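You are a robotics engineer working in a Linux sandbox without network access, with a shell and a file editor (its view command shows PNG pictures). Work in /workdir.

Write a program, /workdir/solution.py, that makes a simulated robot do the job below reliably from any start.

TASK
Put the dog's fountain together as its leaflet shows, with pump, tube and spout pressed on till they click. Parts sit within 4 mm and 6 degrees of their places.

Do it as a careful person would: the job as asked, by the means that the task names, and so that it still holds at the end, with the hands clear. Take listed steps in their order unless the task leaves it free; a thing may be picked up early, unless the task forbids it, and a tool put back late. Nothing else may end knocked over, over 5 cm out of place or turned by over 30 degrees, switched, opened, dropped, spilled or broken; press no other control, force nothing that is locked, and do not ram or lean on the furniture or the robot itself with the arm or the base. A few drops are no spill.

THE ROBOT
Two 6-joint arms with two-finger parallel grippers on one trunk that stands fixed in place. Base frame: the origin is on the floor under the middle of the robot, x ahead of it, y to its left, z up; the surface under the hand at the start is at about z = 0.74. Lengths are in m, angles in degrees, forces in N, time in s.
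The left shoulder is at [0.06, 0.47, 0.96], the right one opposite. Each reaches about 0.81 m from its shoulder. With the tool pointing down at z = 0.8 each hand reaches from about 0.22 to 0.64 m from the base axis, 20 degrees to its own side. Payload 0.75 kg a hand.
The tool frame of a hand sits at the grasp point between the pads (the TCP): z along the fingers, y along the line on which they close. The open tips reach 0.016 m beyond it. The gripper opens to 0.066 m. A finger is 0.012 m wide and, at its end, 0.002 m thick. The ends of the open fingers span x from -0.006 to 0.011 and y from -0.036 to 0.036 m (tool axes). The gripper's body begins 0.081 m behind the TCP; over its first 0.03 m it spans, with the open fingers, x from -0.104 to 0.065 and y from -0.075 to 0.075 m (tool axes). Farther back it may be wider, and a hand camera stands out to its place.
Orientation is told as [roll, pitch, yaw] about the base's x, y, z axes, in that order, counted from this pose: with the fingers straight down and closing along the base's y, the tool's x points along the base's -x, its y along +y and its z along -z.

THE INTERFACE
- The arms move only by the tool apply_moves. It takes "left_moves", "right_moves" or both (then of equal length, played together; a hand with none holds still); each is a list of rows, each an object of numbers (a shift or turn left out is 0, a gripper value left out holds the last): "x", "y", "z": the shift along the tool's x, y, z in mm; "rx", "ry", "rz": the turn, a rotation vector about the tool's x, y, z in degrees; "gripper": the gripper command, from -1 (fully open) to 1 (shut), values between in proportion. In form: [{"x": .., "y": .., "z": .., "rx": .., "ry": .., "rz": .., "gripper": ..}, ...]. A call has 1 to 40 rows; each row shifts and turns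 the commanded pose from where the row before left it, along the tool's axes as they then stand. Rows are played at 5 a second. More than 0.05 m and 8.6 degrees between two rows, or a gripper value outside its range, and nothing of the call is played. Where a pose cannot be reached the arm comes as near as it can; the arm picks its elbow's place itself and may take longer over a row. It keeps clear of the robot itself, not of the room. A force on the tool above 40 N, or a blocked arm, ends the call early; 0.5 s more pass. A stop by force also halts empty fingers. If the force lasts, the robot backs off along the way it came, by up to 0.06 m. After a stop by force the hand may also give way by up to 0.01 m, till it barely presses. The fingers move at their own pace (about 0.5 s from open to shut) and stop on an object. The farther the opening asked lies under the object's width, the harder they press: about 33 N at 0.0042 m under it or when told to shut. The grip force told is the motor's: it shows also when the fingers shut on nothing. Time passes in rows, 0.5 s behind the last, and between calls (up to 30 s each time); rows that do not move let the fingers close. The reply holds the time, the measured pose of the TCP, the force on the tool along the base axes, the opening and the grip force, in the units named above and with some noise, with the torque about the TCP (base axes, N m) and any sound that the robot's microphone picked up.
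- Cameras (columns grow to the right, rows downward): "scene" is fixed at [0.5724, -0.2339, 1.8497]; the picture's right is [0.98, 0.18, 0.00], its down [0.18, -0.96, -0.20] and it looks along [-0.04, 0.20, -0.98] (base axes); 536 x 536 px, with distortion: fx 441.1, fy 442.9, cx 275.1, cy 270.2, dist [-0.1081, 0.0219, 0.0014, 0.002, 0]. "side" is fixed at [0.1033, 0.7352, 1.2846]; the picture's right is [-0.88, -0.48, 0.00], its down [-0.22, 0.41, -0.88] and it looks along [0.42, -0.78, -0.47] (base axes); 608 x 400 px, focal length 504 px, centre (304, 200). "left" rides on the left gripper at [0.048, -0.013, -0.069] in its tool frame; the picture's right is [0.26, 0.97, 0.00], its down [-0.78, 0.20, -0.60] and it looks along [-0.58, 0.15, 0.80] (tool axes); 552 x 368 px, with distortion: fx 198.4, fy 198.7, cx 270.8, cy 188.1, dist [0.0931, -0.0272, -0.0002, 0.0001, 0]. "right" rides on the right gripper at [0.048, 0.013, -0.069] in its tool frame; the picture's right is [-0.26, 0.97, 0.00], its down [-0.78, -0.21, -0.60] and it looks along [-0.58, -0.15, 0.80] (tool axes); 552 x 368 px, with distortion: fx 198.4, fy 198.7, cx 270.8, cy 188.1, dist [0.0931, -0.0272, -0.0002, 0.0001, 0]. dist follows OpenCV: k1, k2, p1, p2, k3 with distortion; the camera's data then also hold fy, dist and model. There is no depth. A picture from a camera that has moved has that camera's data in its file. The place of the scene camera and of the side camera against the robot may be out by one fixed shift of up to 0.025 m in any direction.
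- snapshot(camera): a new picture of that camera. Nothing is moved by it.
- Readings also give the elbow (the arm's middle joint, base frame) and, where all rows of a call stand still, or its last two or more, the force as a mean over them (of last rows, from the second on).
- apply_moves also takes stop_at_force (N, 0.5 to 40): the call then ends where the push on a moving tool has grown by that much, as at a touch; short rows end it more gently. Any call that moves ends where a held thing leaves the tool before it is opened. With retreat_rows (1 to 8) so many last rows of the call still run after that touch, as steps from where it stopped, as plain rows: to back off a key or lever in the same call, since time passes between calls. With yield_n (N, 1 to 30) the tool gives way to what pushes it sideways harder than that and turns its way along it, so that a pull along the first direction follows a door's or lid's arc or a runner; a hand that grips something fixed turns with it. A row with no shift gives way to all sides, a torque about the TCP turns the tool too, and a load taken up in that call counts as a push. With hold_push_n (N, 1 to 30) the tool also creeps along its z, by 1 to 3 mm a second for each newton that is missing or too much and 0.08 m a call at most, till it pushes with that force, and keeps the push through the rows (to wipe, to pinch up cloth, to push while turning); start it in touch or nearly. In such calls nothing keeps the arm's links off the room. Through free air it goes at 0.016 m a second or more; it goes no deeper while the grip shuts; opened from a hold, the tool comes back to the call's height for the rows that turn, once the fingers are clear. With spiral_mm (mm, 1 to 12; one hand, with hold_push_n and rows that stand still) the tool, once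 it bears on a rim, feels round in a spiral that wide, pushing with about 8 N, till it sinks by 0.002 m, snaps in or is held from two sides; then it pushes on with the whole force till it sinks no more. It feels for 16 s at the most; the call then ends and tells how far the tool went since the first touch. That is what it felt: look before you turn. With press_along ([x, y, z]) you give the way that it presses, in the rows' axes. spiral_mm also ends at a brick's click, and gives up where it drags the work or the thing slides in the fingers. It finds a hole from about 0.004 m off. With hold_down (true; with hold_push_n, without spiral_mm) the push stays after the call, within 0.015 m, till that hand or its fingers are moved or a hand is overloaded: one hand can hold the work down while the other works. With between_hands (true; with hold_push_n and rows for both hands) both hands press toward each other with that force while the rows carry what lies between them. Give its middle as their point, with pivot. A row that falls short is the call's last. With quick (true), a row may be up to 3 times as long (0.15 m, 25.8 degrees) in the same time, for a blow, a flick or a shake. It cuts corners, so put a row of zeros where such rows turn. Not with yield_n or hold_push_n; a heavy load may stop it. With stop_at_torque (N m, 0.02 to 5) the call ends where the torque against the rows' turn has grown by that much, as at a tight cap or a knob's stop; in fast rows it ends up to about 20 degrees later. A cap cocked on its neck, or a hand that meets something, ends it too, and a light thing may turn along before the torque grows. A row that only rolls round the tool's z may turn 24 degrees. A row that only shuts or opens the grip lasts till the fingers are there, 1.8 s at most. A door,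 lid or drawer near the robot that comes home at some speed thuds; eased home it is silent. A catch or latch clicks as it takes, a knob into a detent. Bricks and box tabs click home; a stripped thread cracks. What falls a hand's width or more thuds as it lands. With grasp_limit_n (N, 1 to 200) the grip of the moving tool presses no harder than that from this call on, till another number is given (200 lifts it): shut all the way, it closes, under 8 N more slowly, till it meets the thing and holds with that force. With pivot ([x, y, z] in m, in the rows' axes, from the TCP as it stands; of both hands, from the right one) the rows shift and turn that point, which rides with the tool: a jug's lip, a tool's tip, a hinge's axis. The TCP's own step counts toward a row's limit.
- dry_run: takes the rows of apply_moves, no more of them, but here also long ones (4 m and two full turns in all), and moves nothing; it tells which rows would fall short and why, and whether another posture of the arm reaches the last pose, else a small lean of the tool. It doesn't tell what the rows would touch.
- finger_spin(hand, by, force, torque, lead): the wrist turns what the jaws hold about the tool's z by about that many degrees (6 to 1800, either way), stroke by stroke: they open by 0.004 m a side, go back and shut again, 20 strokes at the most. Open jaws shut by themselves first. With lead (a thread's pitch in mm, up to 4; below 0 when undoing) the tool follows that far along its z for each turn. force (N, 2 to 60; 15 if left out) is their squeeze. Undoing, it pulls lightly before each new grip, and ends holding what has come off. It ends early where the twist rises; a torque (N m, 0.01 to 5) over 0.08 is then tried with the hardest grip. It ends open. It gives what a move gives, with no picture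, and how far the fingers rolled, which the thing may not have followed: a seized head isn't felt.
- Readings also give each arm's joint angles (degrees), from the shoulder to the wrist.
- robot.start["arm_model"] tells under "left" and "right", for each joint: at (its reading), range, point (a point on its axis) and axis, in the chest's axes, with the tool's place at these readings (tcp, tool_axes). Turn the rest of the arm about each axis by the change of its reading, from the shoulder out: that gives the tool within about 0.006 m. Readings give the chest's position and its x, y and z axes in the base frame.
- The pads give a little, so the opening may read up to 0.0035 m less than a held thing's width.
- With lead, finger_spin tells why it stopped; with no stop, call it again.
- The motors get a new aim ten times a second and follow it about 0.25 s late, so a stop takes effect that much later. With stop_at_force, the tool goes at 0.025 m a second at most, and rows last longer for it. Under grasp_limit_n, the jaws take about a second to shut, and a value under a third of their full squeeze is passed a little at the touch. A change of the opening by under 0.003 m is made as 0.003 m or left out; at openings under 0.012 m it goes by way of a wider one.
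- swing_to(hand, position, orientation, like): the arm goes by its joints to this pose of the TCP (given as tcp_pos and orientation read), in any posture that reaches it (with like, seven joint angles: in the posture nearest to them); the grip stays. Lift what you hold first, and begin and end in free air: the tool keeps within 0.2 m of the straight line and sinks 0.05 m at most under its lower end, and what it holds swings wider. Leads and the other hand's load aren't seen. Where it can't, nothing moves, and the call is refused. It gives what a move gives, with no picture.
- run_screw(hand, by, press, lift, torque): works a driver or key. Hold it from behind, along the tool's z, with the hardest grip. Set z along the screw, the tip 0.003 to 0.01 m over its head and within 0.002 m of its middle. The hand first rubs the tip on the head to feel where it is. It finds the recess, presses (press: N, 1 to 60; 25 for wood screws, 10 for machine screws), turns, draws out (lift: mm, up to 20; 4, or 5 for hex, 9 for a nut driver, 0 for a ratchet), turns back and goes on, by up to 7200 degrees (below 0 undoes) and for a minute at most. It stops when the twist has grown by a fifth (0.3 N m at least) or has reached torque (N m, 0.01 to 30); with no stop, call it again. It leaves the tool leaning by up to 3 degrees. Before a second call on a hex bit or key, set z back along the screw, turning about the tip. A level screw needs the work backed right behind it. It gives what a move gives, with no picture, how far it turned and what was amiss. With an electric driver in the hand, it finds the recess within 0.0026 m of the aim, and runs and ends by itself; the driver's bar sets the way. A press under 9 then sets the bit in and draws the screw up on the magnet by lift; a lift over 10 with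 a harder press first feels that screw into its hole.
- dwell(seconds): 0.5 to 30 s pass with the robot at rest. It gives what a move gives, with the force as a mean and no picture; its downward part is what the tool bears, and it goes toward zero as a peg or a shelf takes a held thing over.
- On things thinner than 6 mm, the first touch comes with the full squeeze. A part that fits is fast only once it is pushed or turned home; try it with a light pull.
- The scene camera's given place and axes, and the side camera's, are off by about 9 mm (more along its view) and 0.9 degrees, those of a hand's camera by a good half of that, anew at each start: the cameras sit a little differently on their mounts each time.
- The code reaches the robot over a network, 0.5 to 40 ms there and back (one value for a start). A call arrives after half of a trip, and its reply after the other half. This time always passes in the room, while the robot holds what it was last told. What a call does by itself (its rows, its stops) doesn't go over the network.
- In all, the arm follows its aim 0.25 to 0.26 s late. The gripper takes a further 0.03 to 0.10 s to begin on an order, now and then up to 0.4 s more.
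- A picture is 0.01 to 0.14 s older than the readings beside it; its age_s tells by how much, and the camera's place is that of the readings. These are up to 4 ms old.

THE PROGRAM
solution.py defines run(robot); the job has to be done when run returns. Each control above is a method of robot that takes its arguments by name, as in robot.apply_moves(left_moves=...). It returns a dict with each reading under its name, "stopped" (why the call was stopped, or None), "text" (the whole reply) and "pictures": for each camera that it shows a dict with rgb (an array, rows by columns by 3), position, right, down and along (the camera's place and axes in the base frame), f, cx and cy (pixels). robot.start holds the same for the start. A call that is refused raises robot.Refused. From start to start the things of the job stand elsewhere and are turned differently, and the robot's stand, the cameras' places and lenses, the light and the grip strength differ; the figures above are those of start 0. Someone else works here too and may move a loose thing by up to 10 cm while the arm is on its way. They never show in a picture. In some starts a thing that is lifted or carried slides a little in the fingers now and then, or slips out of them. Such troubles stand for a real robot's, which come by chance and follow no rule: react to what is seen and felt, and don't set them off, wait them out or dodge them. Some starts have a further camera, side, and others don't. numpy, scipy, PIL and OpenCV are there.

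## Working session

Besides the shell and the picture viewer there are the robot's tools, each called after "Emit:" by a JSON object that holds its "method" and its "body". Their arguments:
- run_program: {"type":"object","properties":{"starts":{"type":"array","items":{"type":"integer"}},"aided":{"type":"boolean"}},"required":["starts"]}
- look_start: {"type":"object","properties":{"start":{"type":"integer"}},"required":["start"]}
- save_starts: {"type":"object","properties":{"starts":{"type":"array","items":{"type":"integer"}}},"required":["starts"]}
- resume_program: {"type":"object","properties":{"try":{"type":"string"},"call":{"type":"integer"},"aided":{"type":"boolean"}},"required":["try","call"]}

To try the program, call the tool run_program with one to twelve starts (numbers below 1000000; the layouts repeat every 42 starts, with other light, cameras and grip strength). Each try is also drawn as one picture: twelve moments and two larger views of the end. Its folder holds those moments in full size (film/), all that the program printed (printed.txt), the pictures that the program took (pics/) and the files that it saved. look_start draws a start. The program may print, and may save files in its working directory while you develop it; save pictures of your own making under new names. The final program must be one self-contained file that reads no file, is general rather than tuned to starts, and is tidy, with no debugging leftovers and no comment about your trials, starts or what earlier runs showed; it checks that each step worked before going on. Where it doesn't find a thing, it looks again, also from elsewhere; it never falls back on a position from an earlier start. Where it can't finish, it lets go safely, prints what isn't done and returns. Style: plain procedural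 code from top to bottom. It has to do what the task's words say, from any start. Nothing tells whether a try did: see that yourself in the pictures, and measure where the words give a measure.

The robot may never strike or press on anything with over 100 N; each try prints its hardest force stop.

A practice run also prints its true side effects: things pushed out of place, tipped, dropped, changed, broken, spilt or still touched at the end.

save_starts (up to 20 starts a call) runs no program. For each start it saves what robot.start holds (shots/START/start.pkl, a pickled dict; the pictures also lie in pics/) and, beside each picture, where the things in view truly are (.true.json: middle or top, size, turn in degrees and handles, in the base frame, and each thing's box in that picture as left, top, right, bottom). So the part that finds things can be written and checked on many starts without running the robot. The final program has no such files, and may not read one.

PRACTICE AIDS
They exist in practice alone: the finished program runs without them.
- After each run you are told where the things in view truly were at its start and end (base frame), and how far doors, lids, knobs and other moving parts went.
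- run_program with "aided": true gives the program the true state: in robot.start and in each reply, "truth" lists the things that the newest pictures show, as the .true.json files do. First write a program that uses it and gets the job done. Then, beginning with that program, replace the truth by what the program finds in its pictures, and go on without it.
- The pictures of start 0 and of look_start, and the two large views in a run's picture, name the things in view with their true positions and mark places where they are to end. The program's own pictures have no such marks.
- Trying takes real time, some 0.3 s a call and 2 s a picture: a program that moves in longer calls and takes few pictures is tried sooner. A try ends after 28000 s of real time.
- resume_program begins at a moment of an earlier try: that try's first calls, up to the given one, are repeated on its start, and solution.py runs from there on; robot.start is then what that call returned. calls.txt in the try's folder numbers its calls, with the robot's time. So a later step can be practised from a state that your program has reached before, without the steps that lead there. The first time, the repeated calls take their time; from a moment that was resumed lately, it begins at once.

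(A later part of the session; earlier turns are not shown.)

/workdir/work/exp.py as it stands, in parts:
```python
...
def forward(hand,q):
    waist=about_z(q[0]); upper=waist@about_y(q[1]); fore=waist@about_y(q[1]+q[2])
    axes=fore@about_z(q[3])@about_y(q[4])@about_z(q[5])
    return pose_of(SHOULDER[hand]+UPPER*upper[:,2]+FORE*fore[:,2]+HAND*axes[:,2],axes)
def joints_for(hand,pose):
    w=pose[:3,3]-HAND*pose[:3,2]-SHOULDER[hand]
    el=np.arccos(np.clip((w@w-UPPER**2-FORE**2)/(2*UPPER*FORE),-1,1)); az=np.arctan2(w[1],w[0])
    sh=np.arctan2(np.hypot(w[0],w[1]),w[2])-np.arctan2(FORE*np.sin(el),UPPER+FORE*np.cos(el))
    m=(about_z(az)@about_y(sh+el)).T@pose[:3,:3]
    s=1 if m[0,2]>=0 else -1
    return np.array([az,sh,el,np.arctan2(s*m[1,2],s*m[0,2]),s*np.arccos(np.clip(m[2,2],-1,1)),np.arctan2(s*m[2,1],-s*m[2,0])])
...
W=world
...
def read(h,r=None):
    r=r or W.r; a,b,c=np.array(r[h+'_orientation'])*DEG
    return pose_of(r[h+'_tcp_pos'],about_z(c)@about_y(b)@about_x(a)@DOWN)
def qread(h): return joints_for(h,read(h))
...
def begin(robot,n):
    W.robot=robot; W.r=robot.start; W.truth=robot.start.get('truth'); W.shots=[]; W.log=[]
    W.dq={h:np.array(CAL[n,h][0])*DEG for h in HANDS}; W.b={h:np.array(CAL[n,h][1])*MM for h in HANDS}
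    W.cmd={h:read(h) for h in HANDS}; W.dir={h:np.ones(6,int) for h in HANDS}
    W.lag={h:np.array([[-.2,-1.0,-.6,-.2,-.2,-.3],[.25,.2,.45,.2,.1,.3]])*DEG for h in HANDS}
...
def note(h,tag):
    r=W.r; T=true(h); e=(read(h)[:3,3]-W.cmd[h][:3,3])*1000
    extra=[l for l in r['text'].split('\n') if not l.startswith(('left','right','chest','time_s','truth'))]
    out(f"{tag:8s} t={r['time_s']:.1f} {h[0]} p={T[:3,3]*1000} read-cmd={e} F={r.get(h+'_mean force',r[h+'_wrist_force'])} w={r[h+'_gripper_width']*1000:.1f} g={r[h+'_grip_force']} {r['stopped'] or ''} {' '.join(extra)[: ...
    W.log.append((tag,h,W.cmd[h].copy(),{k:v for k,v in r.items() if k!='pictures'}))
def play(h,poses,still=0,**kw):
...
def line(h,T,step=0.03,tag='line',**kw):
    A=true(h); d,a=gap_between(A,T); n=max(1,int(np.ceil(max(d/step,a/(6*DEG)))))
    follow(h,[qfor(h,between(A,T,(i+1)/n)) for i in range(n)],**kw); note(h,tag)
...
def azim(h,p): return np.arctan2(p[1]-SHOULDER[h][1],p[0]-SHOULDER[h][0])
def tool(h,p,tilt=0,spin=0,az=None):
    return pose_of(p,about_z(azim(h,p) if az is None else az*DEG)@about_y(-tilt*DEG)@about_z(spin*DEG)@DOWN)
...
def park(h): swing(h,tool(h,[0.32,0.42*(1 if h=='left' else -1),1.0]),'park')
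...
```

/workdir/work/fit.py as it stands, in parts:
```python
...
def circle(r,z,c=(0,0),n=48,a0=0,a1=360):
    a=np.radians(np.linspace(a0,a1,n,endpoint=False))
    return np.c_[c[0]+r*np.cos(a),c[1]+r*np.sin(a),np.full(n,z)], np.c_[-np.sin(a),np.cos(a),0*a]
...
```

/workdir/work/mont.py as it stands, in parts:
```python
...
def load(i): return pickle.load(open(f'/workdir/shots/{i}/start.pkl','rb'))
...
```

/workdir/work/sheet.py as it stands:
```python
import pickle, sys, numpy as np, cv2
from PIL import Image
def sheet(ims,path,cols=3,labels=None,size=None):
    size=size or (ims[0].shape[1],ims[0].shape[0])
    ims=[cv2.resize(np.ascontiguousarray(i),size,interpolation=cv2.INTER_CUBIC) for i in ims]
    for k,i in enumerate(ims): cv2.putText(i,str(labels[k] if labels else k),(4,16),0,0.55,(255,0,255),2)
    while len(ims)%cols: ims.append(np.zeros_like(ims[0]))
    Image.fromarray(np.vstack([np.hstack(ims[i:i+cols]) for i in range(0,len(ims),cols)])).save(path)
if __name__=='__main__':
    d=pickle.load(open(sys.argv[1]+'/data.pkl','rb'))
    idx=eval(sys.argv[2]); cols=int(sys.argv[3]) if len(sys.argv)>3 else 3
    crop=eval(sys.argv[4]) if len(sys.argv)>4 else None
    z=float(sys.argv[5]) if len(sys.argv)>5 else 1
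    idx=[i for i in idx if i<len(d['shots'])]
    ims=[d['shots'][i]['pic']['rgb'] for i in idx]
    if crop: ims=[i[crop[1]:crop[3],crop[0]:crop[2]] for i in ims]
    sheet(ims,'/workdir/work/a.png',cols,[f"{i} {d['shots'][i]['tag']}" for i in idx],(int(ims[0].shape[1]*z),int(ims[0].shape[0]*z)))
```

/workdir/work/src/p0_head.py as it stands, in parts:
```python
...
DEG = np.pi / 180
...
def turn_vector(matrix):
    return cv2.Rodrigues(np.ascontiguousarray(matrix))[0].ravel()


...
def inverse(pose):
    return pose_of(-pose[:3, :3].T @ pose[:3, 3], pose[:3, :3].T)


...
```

View /workdir/work/a.png

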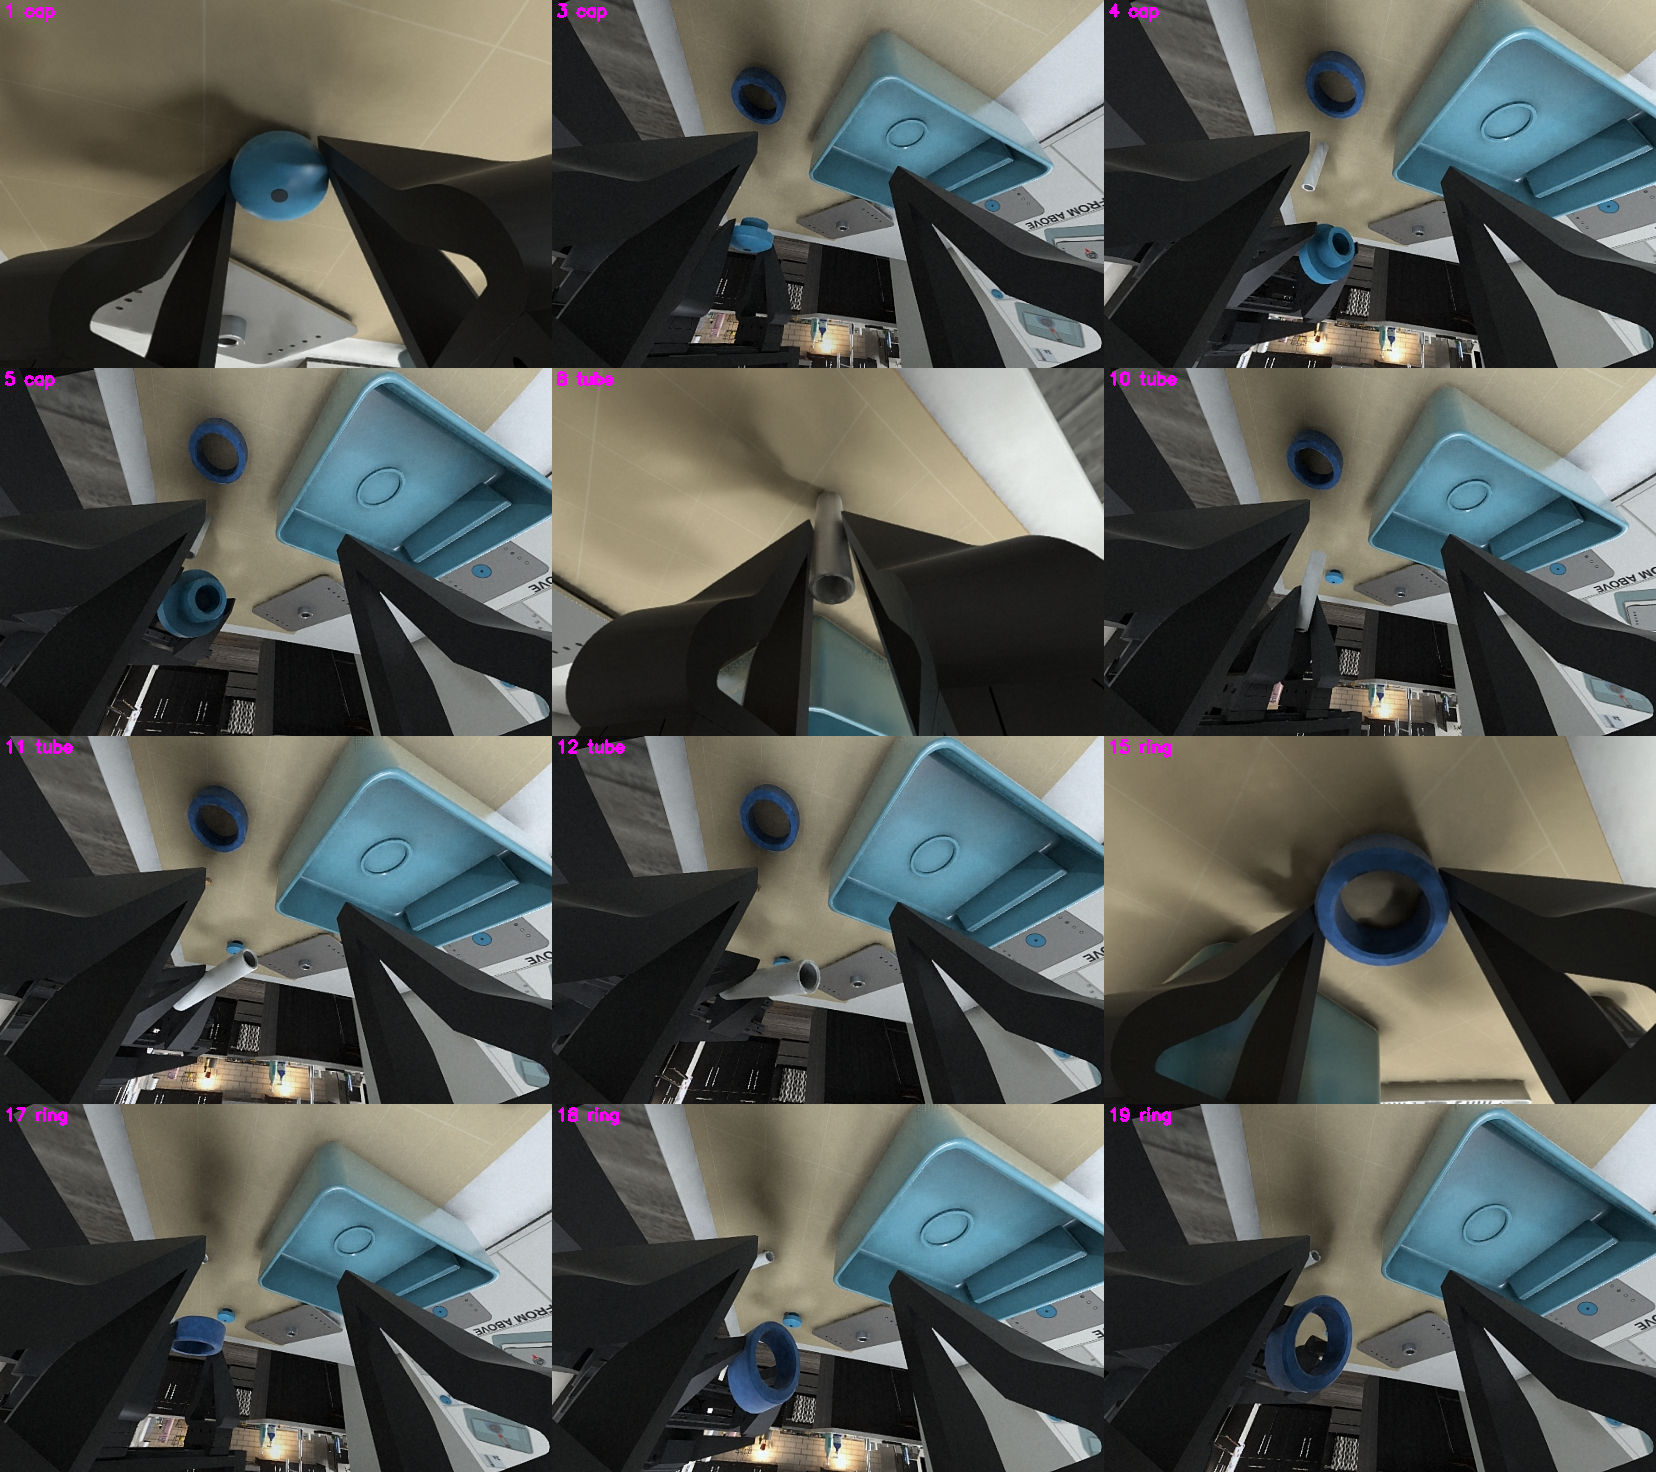

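```bash
cd /workdir; python3 work/sheet.py runs/008_start10 "[22,24,25,26,29,31,32,33]" 4 "(120,100,440,340)" 1.25; cp work/a.png work/b.png; cat > solution.py <<'E'
import sys; sys.path.insert(0,'/workdir/work')
from exp import *
def run(robot):
    begin(robot,10); rng=np.random.default_rng(0); D=[]
    try:
        for h,P in (('right',[0.42,-0.05,0.88]),('left',[0.33,0.25,0.88])):
            T=tool(h,P,10); q0=joints_for(h,T)
            W.r=robot.swing_to(hand=h,position=P,orientation=[0,-10,float(azim(h,P)/DEG)]); W.cmd[h]=T; note(h,'swing_to')
            q=q0.copy()
            for i in range(200):
                k=i//50
                if rng.random()>0.25:
                    m=rng.random(6)<0.6
                    q=q+m*(rng.normal(0,(0.2,0.5,0.2,0.8)[k]*DEG,6)*[1,1.3,1,1,1,1]-0.1*(q-q0))
                play(h,[forward(h,q)])
                D.append((h,W.r['time_s'],q.copy(),qread(h),W.r[h+'_joint angles'],W.r[h+'_wrist_force'],read(h)))
            park(h)
    finally: pickle.dump(D,open('servo.pkl','wb'))
E
```

```text
(no output)
```

Emit:
{"method": "run_program", "body": {"starts": [10,11]}}

```text
start 10: the program ran to its end; ended at 296 s after 404 calls; force stops 0; side effects: none; picture: runs/009_start10/film.png
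truly, at the start (base frame, m): fountain basin middle [0.524, -0.013, 0.787], turned -9.0 degrees; foam ring middle [0.336, -0.025, 0.761], turned 73.0 degrees; filter tray middle [0.511, 0.251, 0.762], turned 142.0 degrees; carbon filter middle [0.289, 0.338, 0.757], turned -35.0 degrees; carbon filter middle [0.33, 0.241, 0.757], turned -96.0 degrees; drinking plate middle [0.552, -0.308, 0.762], turned 60.0 degrees; water pump middle [0.304, 0.151, 0.77], turned 107.0 degrees; riser tube middle [0.321, -0.125, 0.788], turned -90.0 degrees; spout cap middle [0.383, -0.304, 0.763], turned -16.0 degrees; beige work board middle [0.421, -0.04, 0.749], turned -90.0 degrees
truly, at the end (base frame, m): fountain basin middle [0.524, -0.013, 0.787], turned -9.0 degrees; foam ring middle [0.336, -0.025, 0.761], turned 73.0 degrees; filter tray middle [0.511, 0.251, 0.762], turned 142.0 degrees; carbon filter middle [0.289, 0.338, 0.757], turned -35.0 degrees; carbon filter middle [0.33, 0.241, 0.757], turned -96.0 degrees; drinking plate middle [0.552, -0.308, 0.762], turned 60.0 degrees; water pump middle [0.304, 0.151, 0.77], turned 107.0 degrees; riser tube middle [0.321, -0.125, 0.788], turned -90.0 degrees; spout cap middle [0.383, -0.304, 0.763], turned -16.0 degrees; folded blue shorts middle [0.412, 0.695, 0.764], turned -89.0 degrees; folded grey shorts middle [0.404, 0.692, 0.748], turned -91.0 degrees

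start 11: the program ran to its end; ended at 296 s after 404 calls; force stops 0; side effects: none; picture: runs/009_start11/film.png
truly, at the start (base frame, m): fountain basin middle [0.501, 0.025, 0.787], turned -14.0 degrees; foam ring middle [0.295, 0.035, 0.761], turned -114.0 degrees; filter tray middle [0.499, 0.282, 0.762], turned -173.0 degrees; carbon filter middle [0.34, 0.408, 0.757], turned -171.0 degrees; carbon filter middle [0.298, 0.286, 0.757], turned 13.0 degrees; drinking plate middle [0.518, -0.243, 0.762], turned -15.0 degrees; water pump middle [0.342, 0.143, 0.77], turned 150.0 degrees; riser tube middle [0.322, -0.048, 0.788], turned -91.0 degrees; spout cap middle [0.327, -0.211, 0.763], turned 20.0 degrees; beige work board middle [0.423, 0.036, 0.749], turned -91.0 degrees
truly, at the end (base frame, m): fountain basin middle [0.501, 0.025, 0.787], turned -14.0 degrees; foam ring middle [0.295, 0.035, 0.761], turned -114.0 degrees; filter tray middle [0.499, 0.282, 0.762], turned -173.0 degrees; carbon filter middle [0.34, 0.408, 0.757], turned -171.0 degrees; carbon filter middle [0.298, 0.286, 0.757], turned 13.0 degrees; drinking plate middle [0.518, -0.243, 0.762], turned -15.0 degrees; water pump middle [0.342, 0.143, 0.77], turned 150.0 degrees; riser tube middle [0.322, -0.048, 0.788], turned -91.0 degrees; spout cap middle [0.327, -0.211, 0.763], turned 20.0 degrees; folded blue shorts middle [0.412, 0.745, 0.764], turned -89.0 degrees; folded grey shorts middle [0.404, 0.742, 0.748], turned -91.0 degrees
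```

View /workdir/work/b.png

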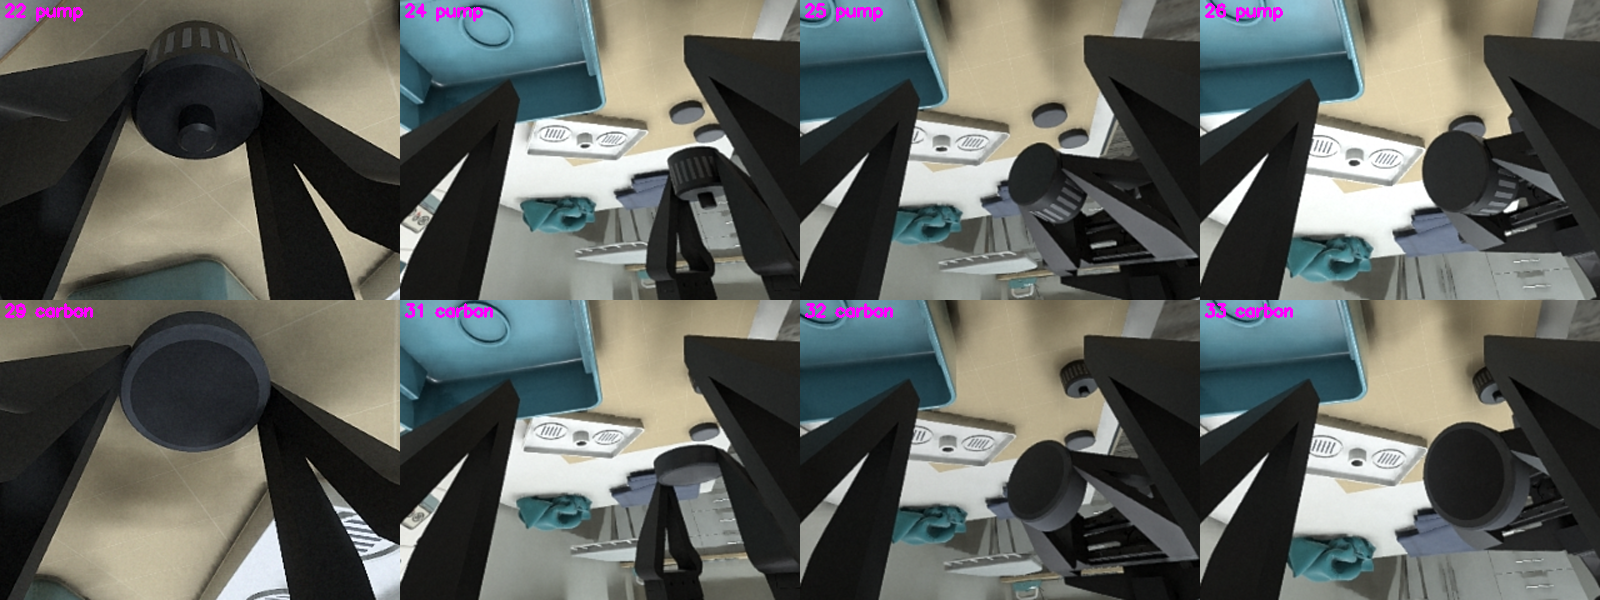

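```bash
cd /workdir; cat > work/plot.py <<'E'
import numpy as np, cv2
def panel(series,xr,yr,title='',size=(260,220),grid=0.5,lines=False):
    im=np.full((size[1],size[0],3),255,np.uint8)
    f=lambda x,y:(int((x-xr[0])/(xr[1]-xr[0])*size[0]),int((yr[1]-y)/(yr[1]-yr[0])*size[1]))
    gx,gy=grid if isinstance(grid,tuple) else (grid,grid)
    for v in np.arange(np.ceil(xr[0]/gx),xr[1]/gx)*gx: cv2.line(im,f(v,yr[0]),f(v,yr[1]),(150,)*3 if abs(v)<1e-9 else (225,)*3)
    for v in np.arange(np.ceil(yr[0]/gy),yr[1]/gy)*gy: cv2.line(im,f(xr[0],v),f(xr[1],v),(150,)*3 if abs(v)<1e-9 else (225,)*3)
    for k,(X,Y) in enumerate(series):
        c=[(0,0,200),(200,0,0),(0,140,0),(0,0,0),(200,0,200),(0,160,160)][k%6]
        if lines: cv2.polylines(im,[np.array([f(x,y) for x,y in zip(X,Y)])],False,c,1,cv2.LINE_AA)
        else:
            for x,y in zip(X,Y): cv2.circle(im,f(x,y),1,c,-1)
    cv2.putText(im,title,(4,14),0,0.45,(0,0,0),1); cv2.rectangle(im,(0,0),(size[0]-1,size[1]-1),(0,0,0))
    return im
def show(ims,cols,path='/workdir/work/a.png'):
    while len(ims)%cols: ims.append(np.zeros_like(ims[0]))
    cv2.imwrite(path,np.vstack([np.hstack(ims[i:i+cols]) for i in range(0,len(ims),cols)])[...,::-1])
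E
cat > work/t.py <<'E'
import sys,pickle; sys.path.insert(0,'/workdir/work')
from plot import *
ims=[]
for f in (10,11):
  D=pickle.load(open(f'runs/009_start{f}/servo.pkl','rb'))
  for h in ('right','left'):
    d=[x for x in D if x[0]==h]; c=np.degrees([x[2] for x in d]); q=np.degrees([x[3] for x in d]); a=np.array([x[4] for x in d])[:,[0,1,3,4,5,6]]
    print((q-a).mean(0).round(2),(q-a).std(0).round(3))
    for j in range(6):
        e=c[1:,j]-q[:-1,j]; dq=q[1:,j]-q[:-1,j]; z=np.abs(c[1:,j]-c[:-1,j])<1e-9
        ims.append(panel([(e[~z],dq[~z]),(e[z],dq[z])],(-2,2),(-1.2,1.2),f'{f} {h} j{j}'))
show(ims,6)
E
python3 work/t.py
```

```text
[ 0.000e+00  1.122e+01 -1.120e+01  1.000e-02 -5.000e-02  4.000e-02] [0.034 0.039 0.06  0.043 0.058 0.054]
[-7.917e+01  1.122e+01 -1.122e+01  1.400e+00 -5.000e-02  6.400e-01] [1.335 0.038 0.045 1.604 0.051 1.38 ]
[-0.000e+00  1.122e+01 -1.121e+01  1.000e-02 -6.000e-02  4.000e-02] [0.032 0.044 0.062 0.043 0.058 0.05 ]
[-7.913e+01  1.121e+01 -1.121e+01  1.420e+00 -5.000e-02  6.900e-01] [1.412 0.039 0.044 1.62  0.055 1.455]
```

View /workdir/work/a.png

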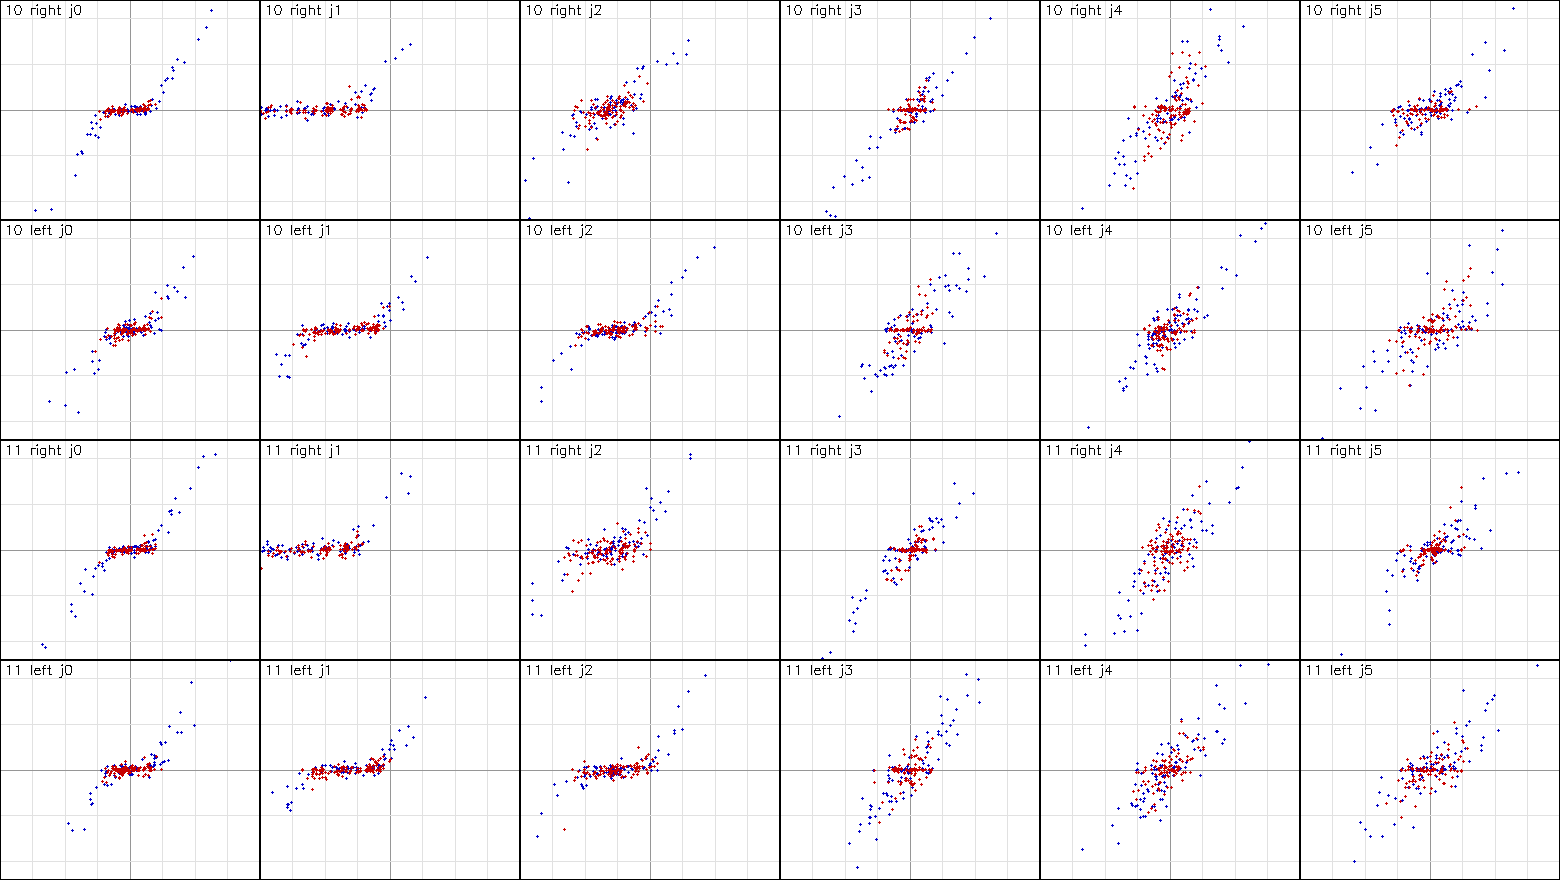

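```bash
cd /workdir; cat > work/t.py <<'E'
import sys,pickle; sys.path.insert(0,'/workdir/work')
from plot import *
ims=[]
D=pickle.load(open(f'runs/009_start10/servo.pkl','rb'))
d=[x for x in D if x[0]=='right'][:100]; c=np.degrees([x[2] for x in d]); q=np.degrees([x[3] for x in d]); n=np.arange(len(d))
z=np.r_[False,np.abs(np.diff(c,axis=0)).max(1)<1e-9]
for j in range(6):
    m=c[:,j].mean(); im=panel([(n,c[:,j]-m),(n,q[:,j]-m)],(0,100),(-1.3,1.7),f'j{j}',(1500,200),(5,0.5),True)
    for i in n[z]: cv2.circle(im,(int(i*15),195),3,(0,150,0),-1)
    ims.append(im)
show(ims,1)
E
python3 work/t.py
```

```text
(no output)
```

View /workdir/work/a.png

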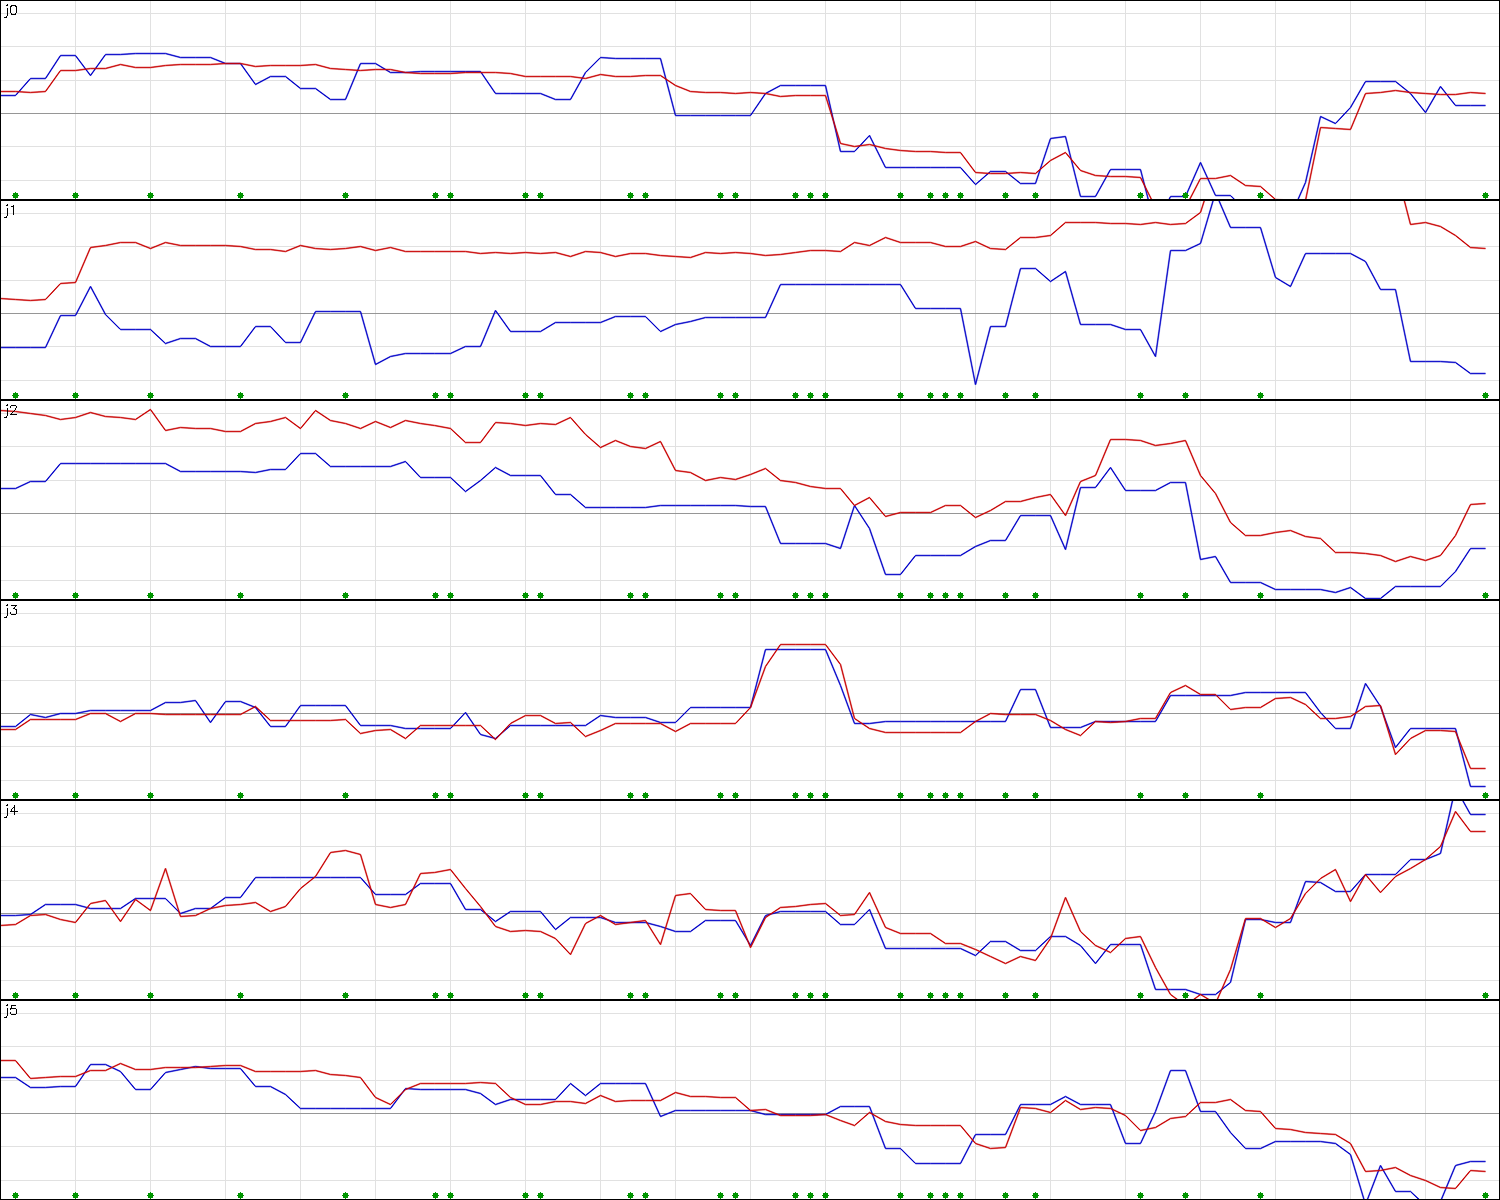

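```bash
cd /workdir; cat > work/t.py <<'E'
import sys,pickle; sys.path.insert(0,'/workdir/work')
from plot import *
from exp import forward, turn_vector
np.set_printoptions(precision=2,suppress=True,linewidth=200)
ims=[]
for f in (10,11):
  D=pickle.load(open(f'runs/009_start{f}/servo.pkl','rb'))
  for h in ('right','left'):
    d=[x for x in D if x[0]==h]; c=np.degrees([x[2] for x in d]); q=np.degrees([x[3] for x in d])
    dc=np.diff(c,axis=0,prepend=c[:1]); z=np.abs(dc).max(1)<1e-9
    last=dc.copy()
    for i in range(1,len(c)):
        if z[i]: last[i]=last[i-1]
    for j,o in ((4,[1,2]),(3,[0,5])):
        y=(q-c)[:,j]
        for nm,X in (('dc',last[:,o+[j]]),('lag',(q-c)[:,o]),('both',np.c_[last[:,o+[j]],(q-c)[:,o]])):
            X=np.c_[X,np.ones(len(X))]; k=np.linalg.lstsq(X,y,rcond=None)[0]; print(f,h,j,nm,k,(y-X@k).std().round(3),y.std().round(3))
    if f==10:
      for i in range(1,30): print(i,dc[i],(q-c)[i],q[i]-q[i-1]) if h=='right' else 0
E
python3 work/t.py; head -c 1500 runs/009_start10/calls.txt
```

```text
10 right 4 dc [-0.03 -0.17 -0.09 -0.01] 0.208 0.223
10 right 4 lag [ 0.04 -0.06 -0.02] 0.221 0.223
10 right 4 both [-0.01 -0.31 -0.1   0.05 -0.38  0.17] 0.193 0.223
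10 right 3 dc [ 0.01  0.05 -0.18 -0.04] 0.12 0.139
10 right 3 lag [-0.   -0.19 -0.04] 0.13 0.139
10 right 3 both [ 0.   -0.07 -0.18  0.02 -0.26 -0.04] 0.108 0.139
1 [0. 0. 0. 0. 0. 0.] [ 0.06  0.72  1.15 -0.04 -0.13  0.26] [ 0.   -0.01 -0.01  0.    0.01 -0.  ]
2 [ 0.25  0.    0.1   0.18  0.02 -0.15] [-0.21  0.71  1.03 -0.08 -0.01  0.14] [-0.01 -0.01 -0.03  0.15  0.14 -0.27]
3 [ 0.    0.    0.   -0.04  0.15  0.  ] [-0.2   0.73  1.   -0.03 -0.16  0.14] [ 0.01  0.02 -0.03 -0.    0.01  0.01]
4 [0.35 0.49 0.28 0.06 0.   0.01] [-0.23  0.47  0.66 -0.09 -0.23  0.15] [ 0.32  0.24 -0.06 -0.   -0.08  0.02]
5 [0. 0. 0. 0. 0. 0.] [-0.23  0.5   0.68 -0.09 -0.28  0.15] [ 0.    0.02  0.02  0.   -0.04 -0.  ]
6 [-0.31  0.42  0.    0.05 -0.07  0.33] [ 0.11  0.6   0.76 -0.05  0.08 -0.09] [0.03 0.53 0.08 0.09 0.29 0.09]
7 [ 0.32 -0.42  0.    0.   -0.    0.  ] [-0.21  1.04  0.7  -0.05  0.12 -0.1 ] [-0.    0.02 -0.06  0.    0.04 -0.  ]
8 [ 0.   -0.23  0.    0.    0.   -0.11] [-0.15  1.31  0.68 -0.17 -0.19  0.12] [ 0.06  0.04 -0.03 -0.12 -0.31  0.11]
9 [ 0.02  0.    0.    0.    0.16 -0.27] [-0.21  1.3   0.65 -0.05 -0.03  0.29] [-0.04 -0.   -0.02  0.12  0.33 -0.1 ]
10 [0. 0. 0. 0. 0. 0.] [-0.21  1.21  0.8  -0.05 -0.19  0.3 ] [ 0.01 -0.09  0.15 -0.   -0.16  0.01]
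11 [ 0.   -0.21  0.    0.12  0.    0.25] [-0.18  1.51  0.48 -0.17  0.44  0.07] [ 0.02  0.09 -0.32 -0.    0.63  0.02]
12 [-0.06  0.08 -0.13  0.   -0.24  0.05] [-0.11  1.4   0.66 -0.18 -0.04  0.04] [ 0.01 -0.03  0.05 -0.   -0.71  0.01]
13 [0.   0.   0.   0.04 0.07 0.05] [-0.11  1.39  0.65 -0.21 -0.1  -0.02] [ 0.   -0.01 -0.01 -0.    0.01  0.  ]
14 [ 0.   -0.13 -0.   -0.34  0.   -0.04] [-0.1   1.51  0.65  0.12  0.01  0.03] [ 0.01 -0.   -0.   -0.    0.11  0.01]
15 [-0.09  0.    0.    0.32  0.17  0.  ] [-0.01  1.52  0.6  -0.2  -0.12  0.04] [ 0.01  0.   -0.04 -0.    0.04  0.01]
16 [0. 0. 0. 0. 0. 0.] [-0.01  1.51  0.6  -0.2  -0.11  0.04] [ 0.   -0.01 -0.01 -0.    0.01  0.  ]
17 [-0.33  0.3  -0.01 -0.1   0.3  -0.27] [ 0.28  1.16  0.73  0.01 -0.38  0.22] [-0.04 -0.05  0.12  0.12  0.03 -0.09]
18 [ 0.13  0.    0.03 -0.29  0.    0.  ] [ 0.16  1.16  0.72  0.09 -0.51  0.23] [ 0.01  0.    0.02 -0.21 -0.13  0.01]
19 [ 0.   -0.24  0.    0.    0.   -0.12] [ 0.16  1.37  0.78  0.09 -0.44  0.34] [-0.   -0.03  0.06  0.    0.07 -0.  ]
20 [-0.19  0.    0.24  0.32  0.   -0.21] [ 0.35  1.46  0.39 -0.23 -0.17  0.55] [ 0.    0.09 -0.16 -0.    0.27  0.  ]
21 [0.   0.47 0.   0.   0.   0.  ] [ 0.36  0.94  0.66 -0.23  0.01  0.57] [ 0.01 -0.05  0.27 -0.    0.18  0.01]
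22 [-0.16  0.   -0.19  0.    0.    0.  ] [ 0.47  0.93  0.7  -0.22  0.37  0.5 ] [-0.06 -0.02 -0.15  0.01  0.37 -0.06]
23 [0. 0. 0. 0. 0. 0.] [ 0.45  0.95  0.64 -0.22  0.41  0.49] [-0.02  0.02 -0.06  0.    0.04 -0.02]
24 [ 0.54  0.    0.   -0.3   0.    0.  ] [-0.1   0.97  0.58 -0.13  0.34  0.47] [-0.01  0.03 -0.06 -0.21 -0.06 -0.02]
25 [ 0.   -0.8   0.    0.   -0.26  0.  ] [-0.09  1.72  0.68 -0.08 -0.15  0.16] [ 0.01 -0.06  0.1   0.04 -0.75 -0.3 ]
26 [-0.12  0.12  0.    0.    0.    0.  ] [ 0.04  1.64  0.59 -0.07 -0.2   0.06] [ 0.    0.04 -0.09  0.02 -0.05 -0.1 ]
27 [ 0.    0.05  0.08 -0.05  0.    0.29] [-0.    1.53  0.62 -0.15 -0.14 -0.01] [-0.04 -0.06  0.11 -0.14  0.06  0.22]
28 [ 0.02  0.   -0.23  0.    0.16 -0.01] [-0.03  1.53  0.81  0.04  0.15  0.09] [-0.01 -0.   -0.05  0.19  0.46  0.1 ]
29 [0. 0. 0. 0. 0. 0.] [-0.04  1.53  0.77  0.05  0.18  0.08] [-0.01  0.01 -0.03  0.    0.03 -0.01]
10 left 4 dc [-0.05 -0.07 -0.24  0.02] 0.161 0.189
10 left 4 lag [ 0.04 -0.   -0.01] 0.188 0.189
10 left 4 both [-0.05 -0.1  -0.24 -0.   -0.07  0.05] 0.16 0.189
10 left 3 dc [-0.06  0.06 -0.2  -0.01] 0.182 0.196
10 left 3 lag [ 0.03 -0.3  -0.02] 0.175 0.196
10 left 3 both [-0.04 -0.13 -0.2  -0.   -0.42 -0.03] 0.153 0.196
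11 right 4 dc [-0.03 -0.02 -0.22 -0.  ] 0.194 0.211
11 right 4 lag [ 0.02 -0.09  0.03] 0.209 0.211
11 right 4 both [-0.01 -0.14 -0.23  0.02 -0.24  0.12] 0.186 0.211
11 right 3 dc [ 0.01  0.01 -0.24 -0.03] 0.121 0.152
11 right 3 lag [-0.14 -0.23 -0.04] 0.14 0.152
11 right 3 both [-0.03 -0.11 -0.22 -0.11 -0.3  -0.05] 0.106 0.152
11 left 4 dc [-0.09  0.04 -0.19  0.03] 0.192 0.212
11 left 4 lag [ 0.11 -0.18  0.06] 0.2 0.212
11 left 4 both [-0.05 -0.06 -0.18  0.07 -0.21  0.09] 0.185 0.212
11 left 3 dc [-0.08 -0.01 -0.22  0.  ] 0.168 0.187
11 left 3 lag [-0.12 -0.34  0.  ] 0.163 0.187
11 left 3 both [-0.09 -0.15 -0.2  -0.17 -0.43 -0.  ] 0.13 0.187
1 1.4 s swing_to
2 2.1 s apply_moves
3 2.9 s apply_moves
4 3.6 s apply_moves
5 4.3 s apply_moves
6 5.0 s apply_moves
7 5.7 s apply_moves
8 6.4 s apply_moves
9 7.3 s apply_moves
10 8.1 s apply_moves
11 8.8 s apply_moves
12 9.5 s apply_moves
13 10.2 s apply_moves
14 10.9 s apply_moves
15 11.6 s apply_moves
16 12.3 s apply_moves
17 13.1 s apply_moves
18 13.8 s apply_moves
19 14.5 s apply_moves
20 15.2 s apply_moves
21 15.9 s apply_moves
22 16.6 s apply_moves
23 17.3 s apply_moves
24 18.1 s apply_moves
25 18.8 s apply_moves
26 19.5 s apply_moves
27 20.2 s apply_moves
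28 20.9 s apply_moves
29 21.6 s apply_moves
30 22.3 s apply_moves
31 23.0 s apply_moves
32 23.8 s apply_moves
33 24.5 s apply_moves
34 25.2 s apply_moves
35 26.0 s apply_moves
36 26.7 s apply_moves
37 27.4 s apply_moves
38 28.1 s apply_moves
39 28.9 s apply_moves
40 29.6 s apply_moves
41 30.3 s apply_moves
42 31.0 s apply_moves
43 31.7 s apply_moves
44 32.4 s apply_moves
45 33.1 s apply_moves
46 33.9 s apply_moves
47 34.6 s apply_moves
48 35.3 s apply_moves
49 36.0 s apply_moves
50 36.7 s apply_moves
51 37.4 s apply_moves
52 38.1 s apply_moves
53 38.9 s apply_moves
54 39.6 s apply_moves
55 40.3 s apply_moves
56 41.0 s apply_moves
57 41.7 s apply_moves
58 42.5 s apply_moves
59 43.2 s apply_moves
60 44.0 s apply_moves
61 44.7 s apply_moves
62 45.4 s apply_moves
63 46.1 s apply_moves
64 46.8 s apply_moves
65 47.5 s apply_moves
66 48.2 s apply_moves
67 48.9 s apply_moves
68 49.7 s apply_moves
69 50.4 s apply_moves
70 51.
```

```bash
cd /workdir; cat > solution.py <<'E'
import sys; sys.path.insert(0,'/workdir/work')
from exp import *
def run(robot):
    begin(robot,10); rng=np.random.default_rng(0); D=[]
    np.set_printoptions(precision=2)
    try:
        h='right'; P=[0.38,-0.12,0.88]
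        T=tool(h,P,10); q0=joints_for(h,T)
        W.r=robot.swing_to(hand=h,position=P,orientation=[0,-10,float(azim(h,P)/DEG)]); W.cmd[h]=T; note(h,'swing_to')
        def do(tag,rows):
            W.r=robot.apply_moves(right_moves=rows); E=inverse(T)@read(h)
            D.append((tag,np.r_[E[:3,3]*1000,turn_vector(E[:3,:3])/DEG],(qread(h)-q0)/DEG,W.r['time_s']))
        for i in range(15): do('tiny',[{'x':0.001}])
        for i in range(20): do('tog',[{'z':10*(-1)**(i+1)}])
        for i in range(40): do('x.1',[{'x':0.1}])
        for i in range(30): do('ry',[{'ry':0.05}])
        for i in range(40): do('z.5',[{'z':0.5}])
        for i in range(20): do('tog5',[{'z':2*(-1)**(i+1)}]*5+[{}]*2)
    finally: pickle.dump(D,open('servo.pkl','wb'))
E
cat > work/t.py <<'E'
import sys,pickle; sys.path.insert(0,'/workdir/work')
from plot import *
D=pickle.load(open(sys.argv[1]+'/servo.pkl','rb')); n=np.arange(len(D)); E=np.array([d[1] for d in D]); Q=np.array([d[2] for d in D])
N=len(D)
ims=[panel([(n,E[:,j]-E[0,j]) for j in (0,1)],(0,N),(-4,9),'x y',(1500,330),(5,1),True),panel([(n,E[:,2]-E[0,2])],(0,N),(-12,22),'z',(1500,200),(5,5),True),
 panel([(n,E[:,j]-E[0,j]) for j in (3,4,5)],(0,N),(-1,2),'rot',(1500,250),(5,.5),True),panel([(n,Q[:,j]-Q[0,j]) for j in range(5)],(0,N),(-2.5,2.5),'q',(1500,400),(5,.5),True)]
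show(ims,1)
E
```

```text
(no output)
```

Emit:
{"method": "run_program", "body": {"starts": [10], "aided": true}}

```text
start 10: the program ran to its end; ended at 143 s after 166 calls; force stops 0; side effects: none; picture: runs/010_start10/film.png
truly, at the start (base frame, m): fountain basin middle [0.524, -0.013, 0.787], turned -9.0 degrees; foam ring middle [0.336, -0.025, 0.761], turned 73.0 degrees; filter tray middle [0.511, 0.251, 0.762], turned 142.0 degrees; carbon filter middle [0.289, 0.338, 0.757], turned -35.0 degrees; carbon filter middle [0.33, 0.241, 0.757], turned -96.0 degrees; drinking plate middle [0.552, -0.308, 0.762], turned 60.0 degrees; water pump middle [0.304, 0.151, 0.77], turned 107.0 degrees; riser tube middle [0.321, -0.125, 0.788], turned -90.0 degrees; spout cap middle [0.383, -0.304, 0.763], turned -16.0 degrees; beige work board middle [0.421, -0.04, 0.749], turned -90.0 degrees
truly, at the end (base frame, m): fountain basin middle [0.524, -0.013, 0.787], turned -9.0 degrees; foam ring middle [0.336, -0.025, 0.761], turned 73.0 degrees; filter tray middle [0.511, 0.251, 0.762], turned 142.0 degrees; carbon filter middle [0.289, 0.338, 0.757], turned -35.0 degrees; carbon filter middle [0.33, 0.241, 0.757], turned -96.0 degrees; drinking plate middle [0.552, -0.308, 0.762], turned 60.0 degrees; water pump middle [0.304, 0.151, 0.77], turned 107.0 degrees; riser tube middle [0.321, -0.125, 0.788], turned -90.0 degrees; spout cap middle [0.383, -0.304, 0.763], turned -16.0 degrees; beige work board middle [0.421, -0.04, 0.749], turned -90.0 degrees; dog fountain leaflet middle [0.792, 0.027, 0.873], turned -90.0 degrees
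```

```bash
cd /workdir; python3 work/t.py runs/010_start10
```

```text
(no output)
```

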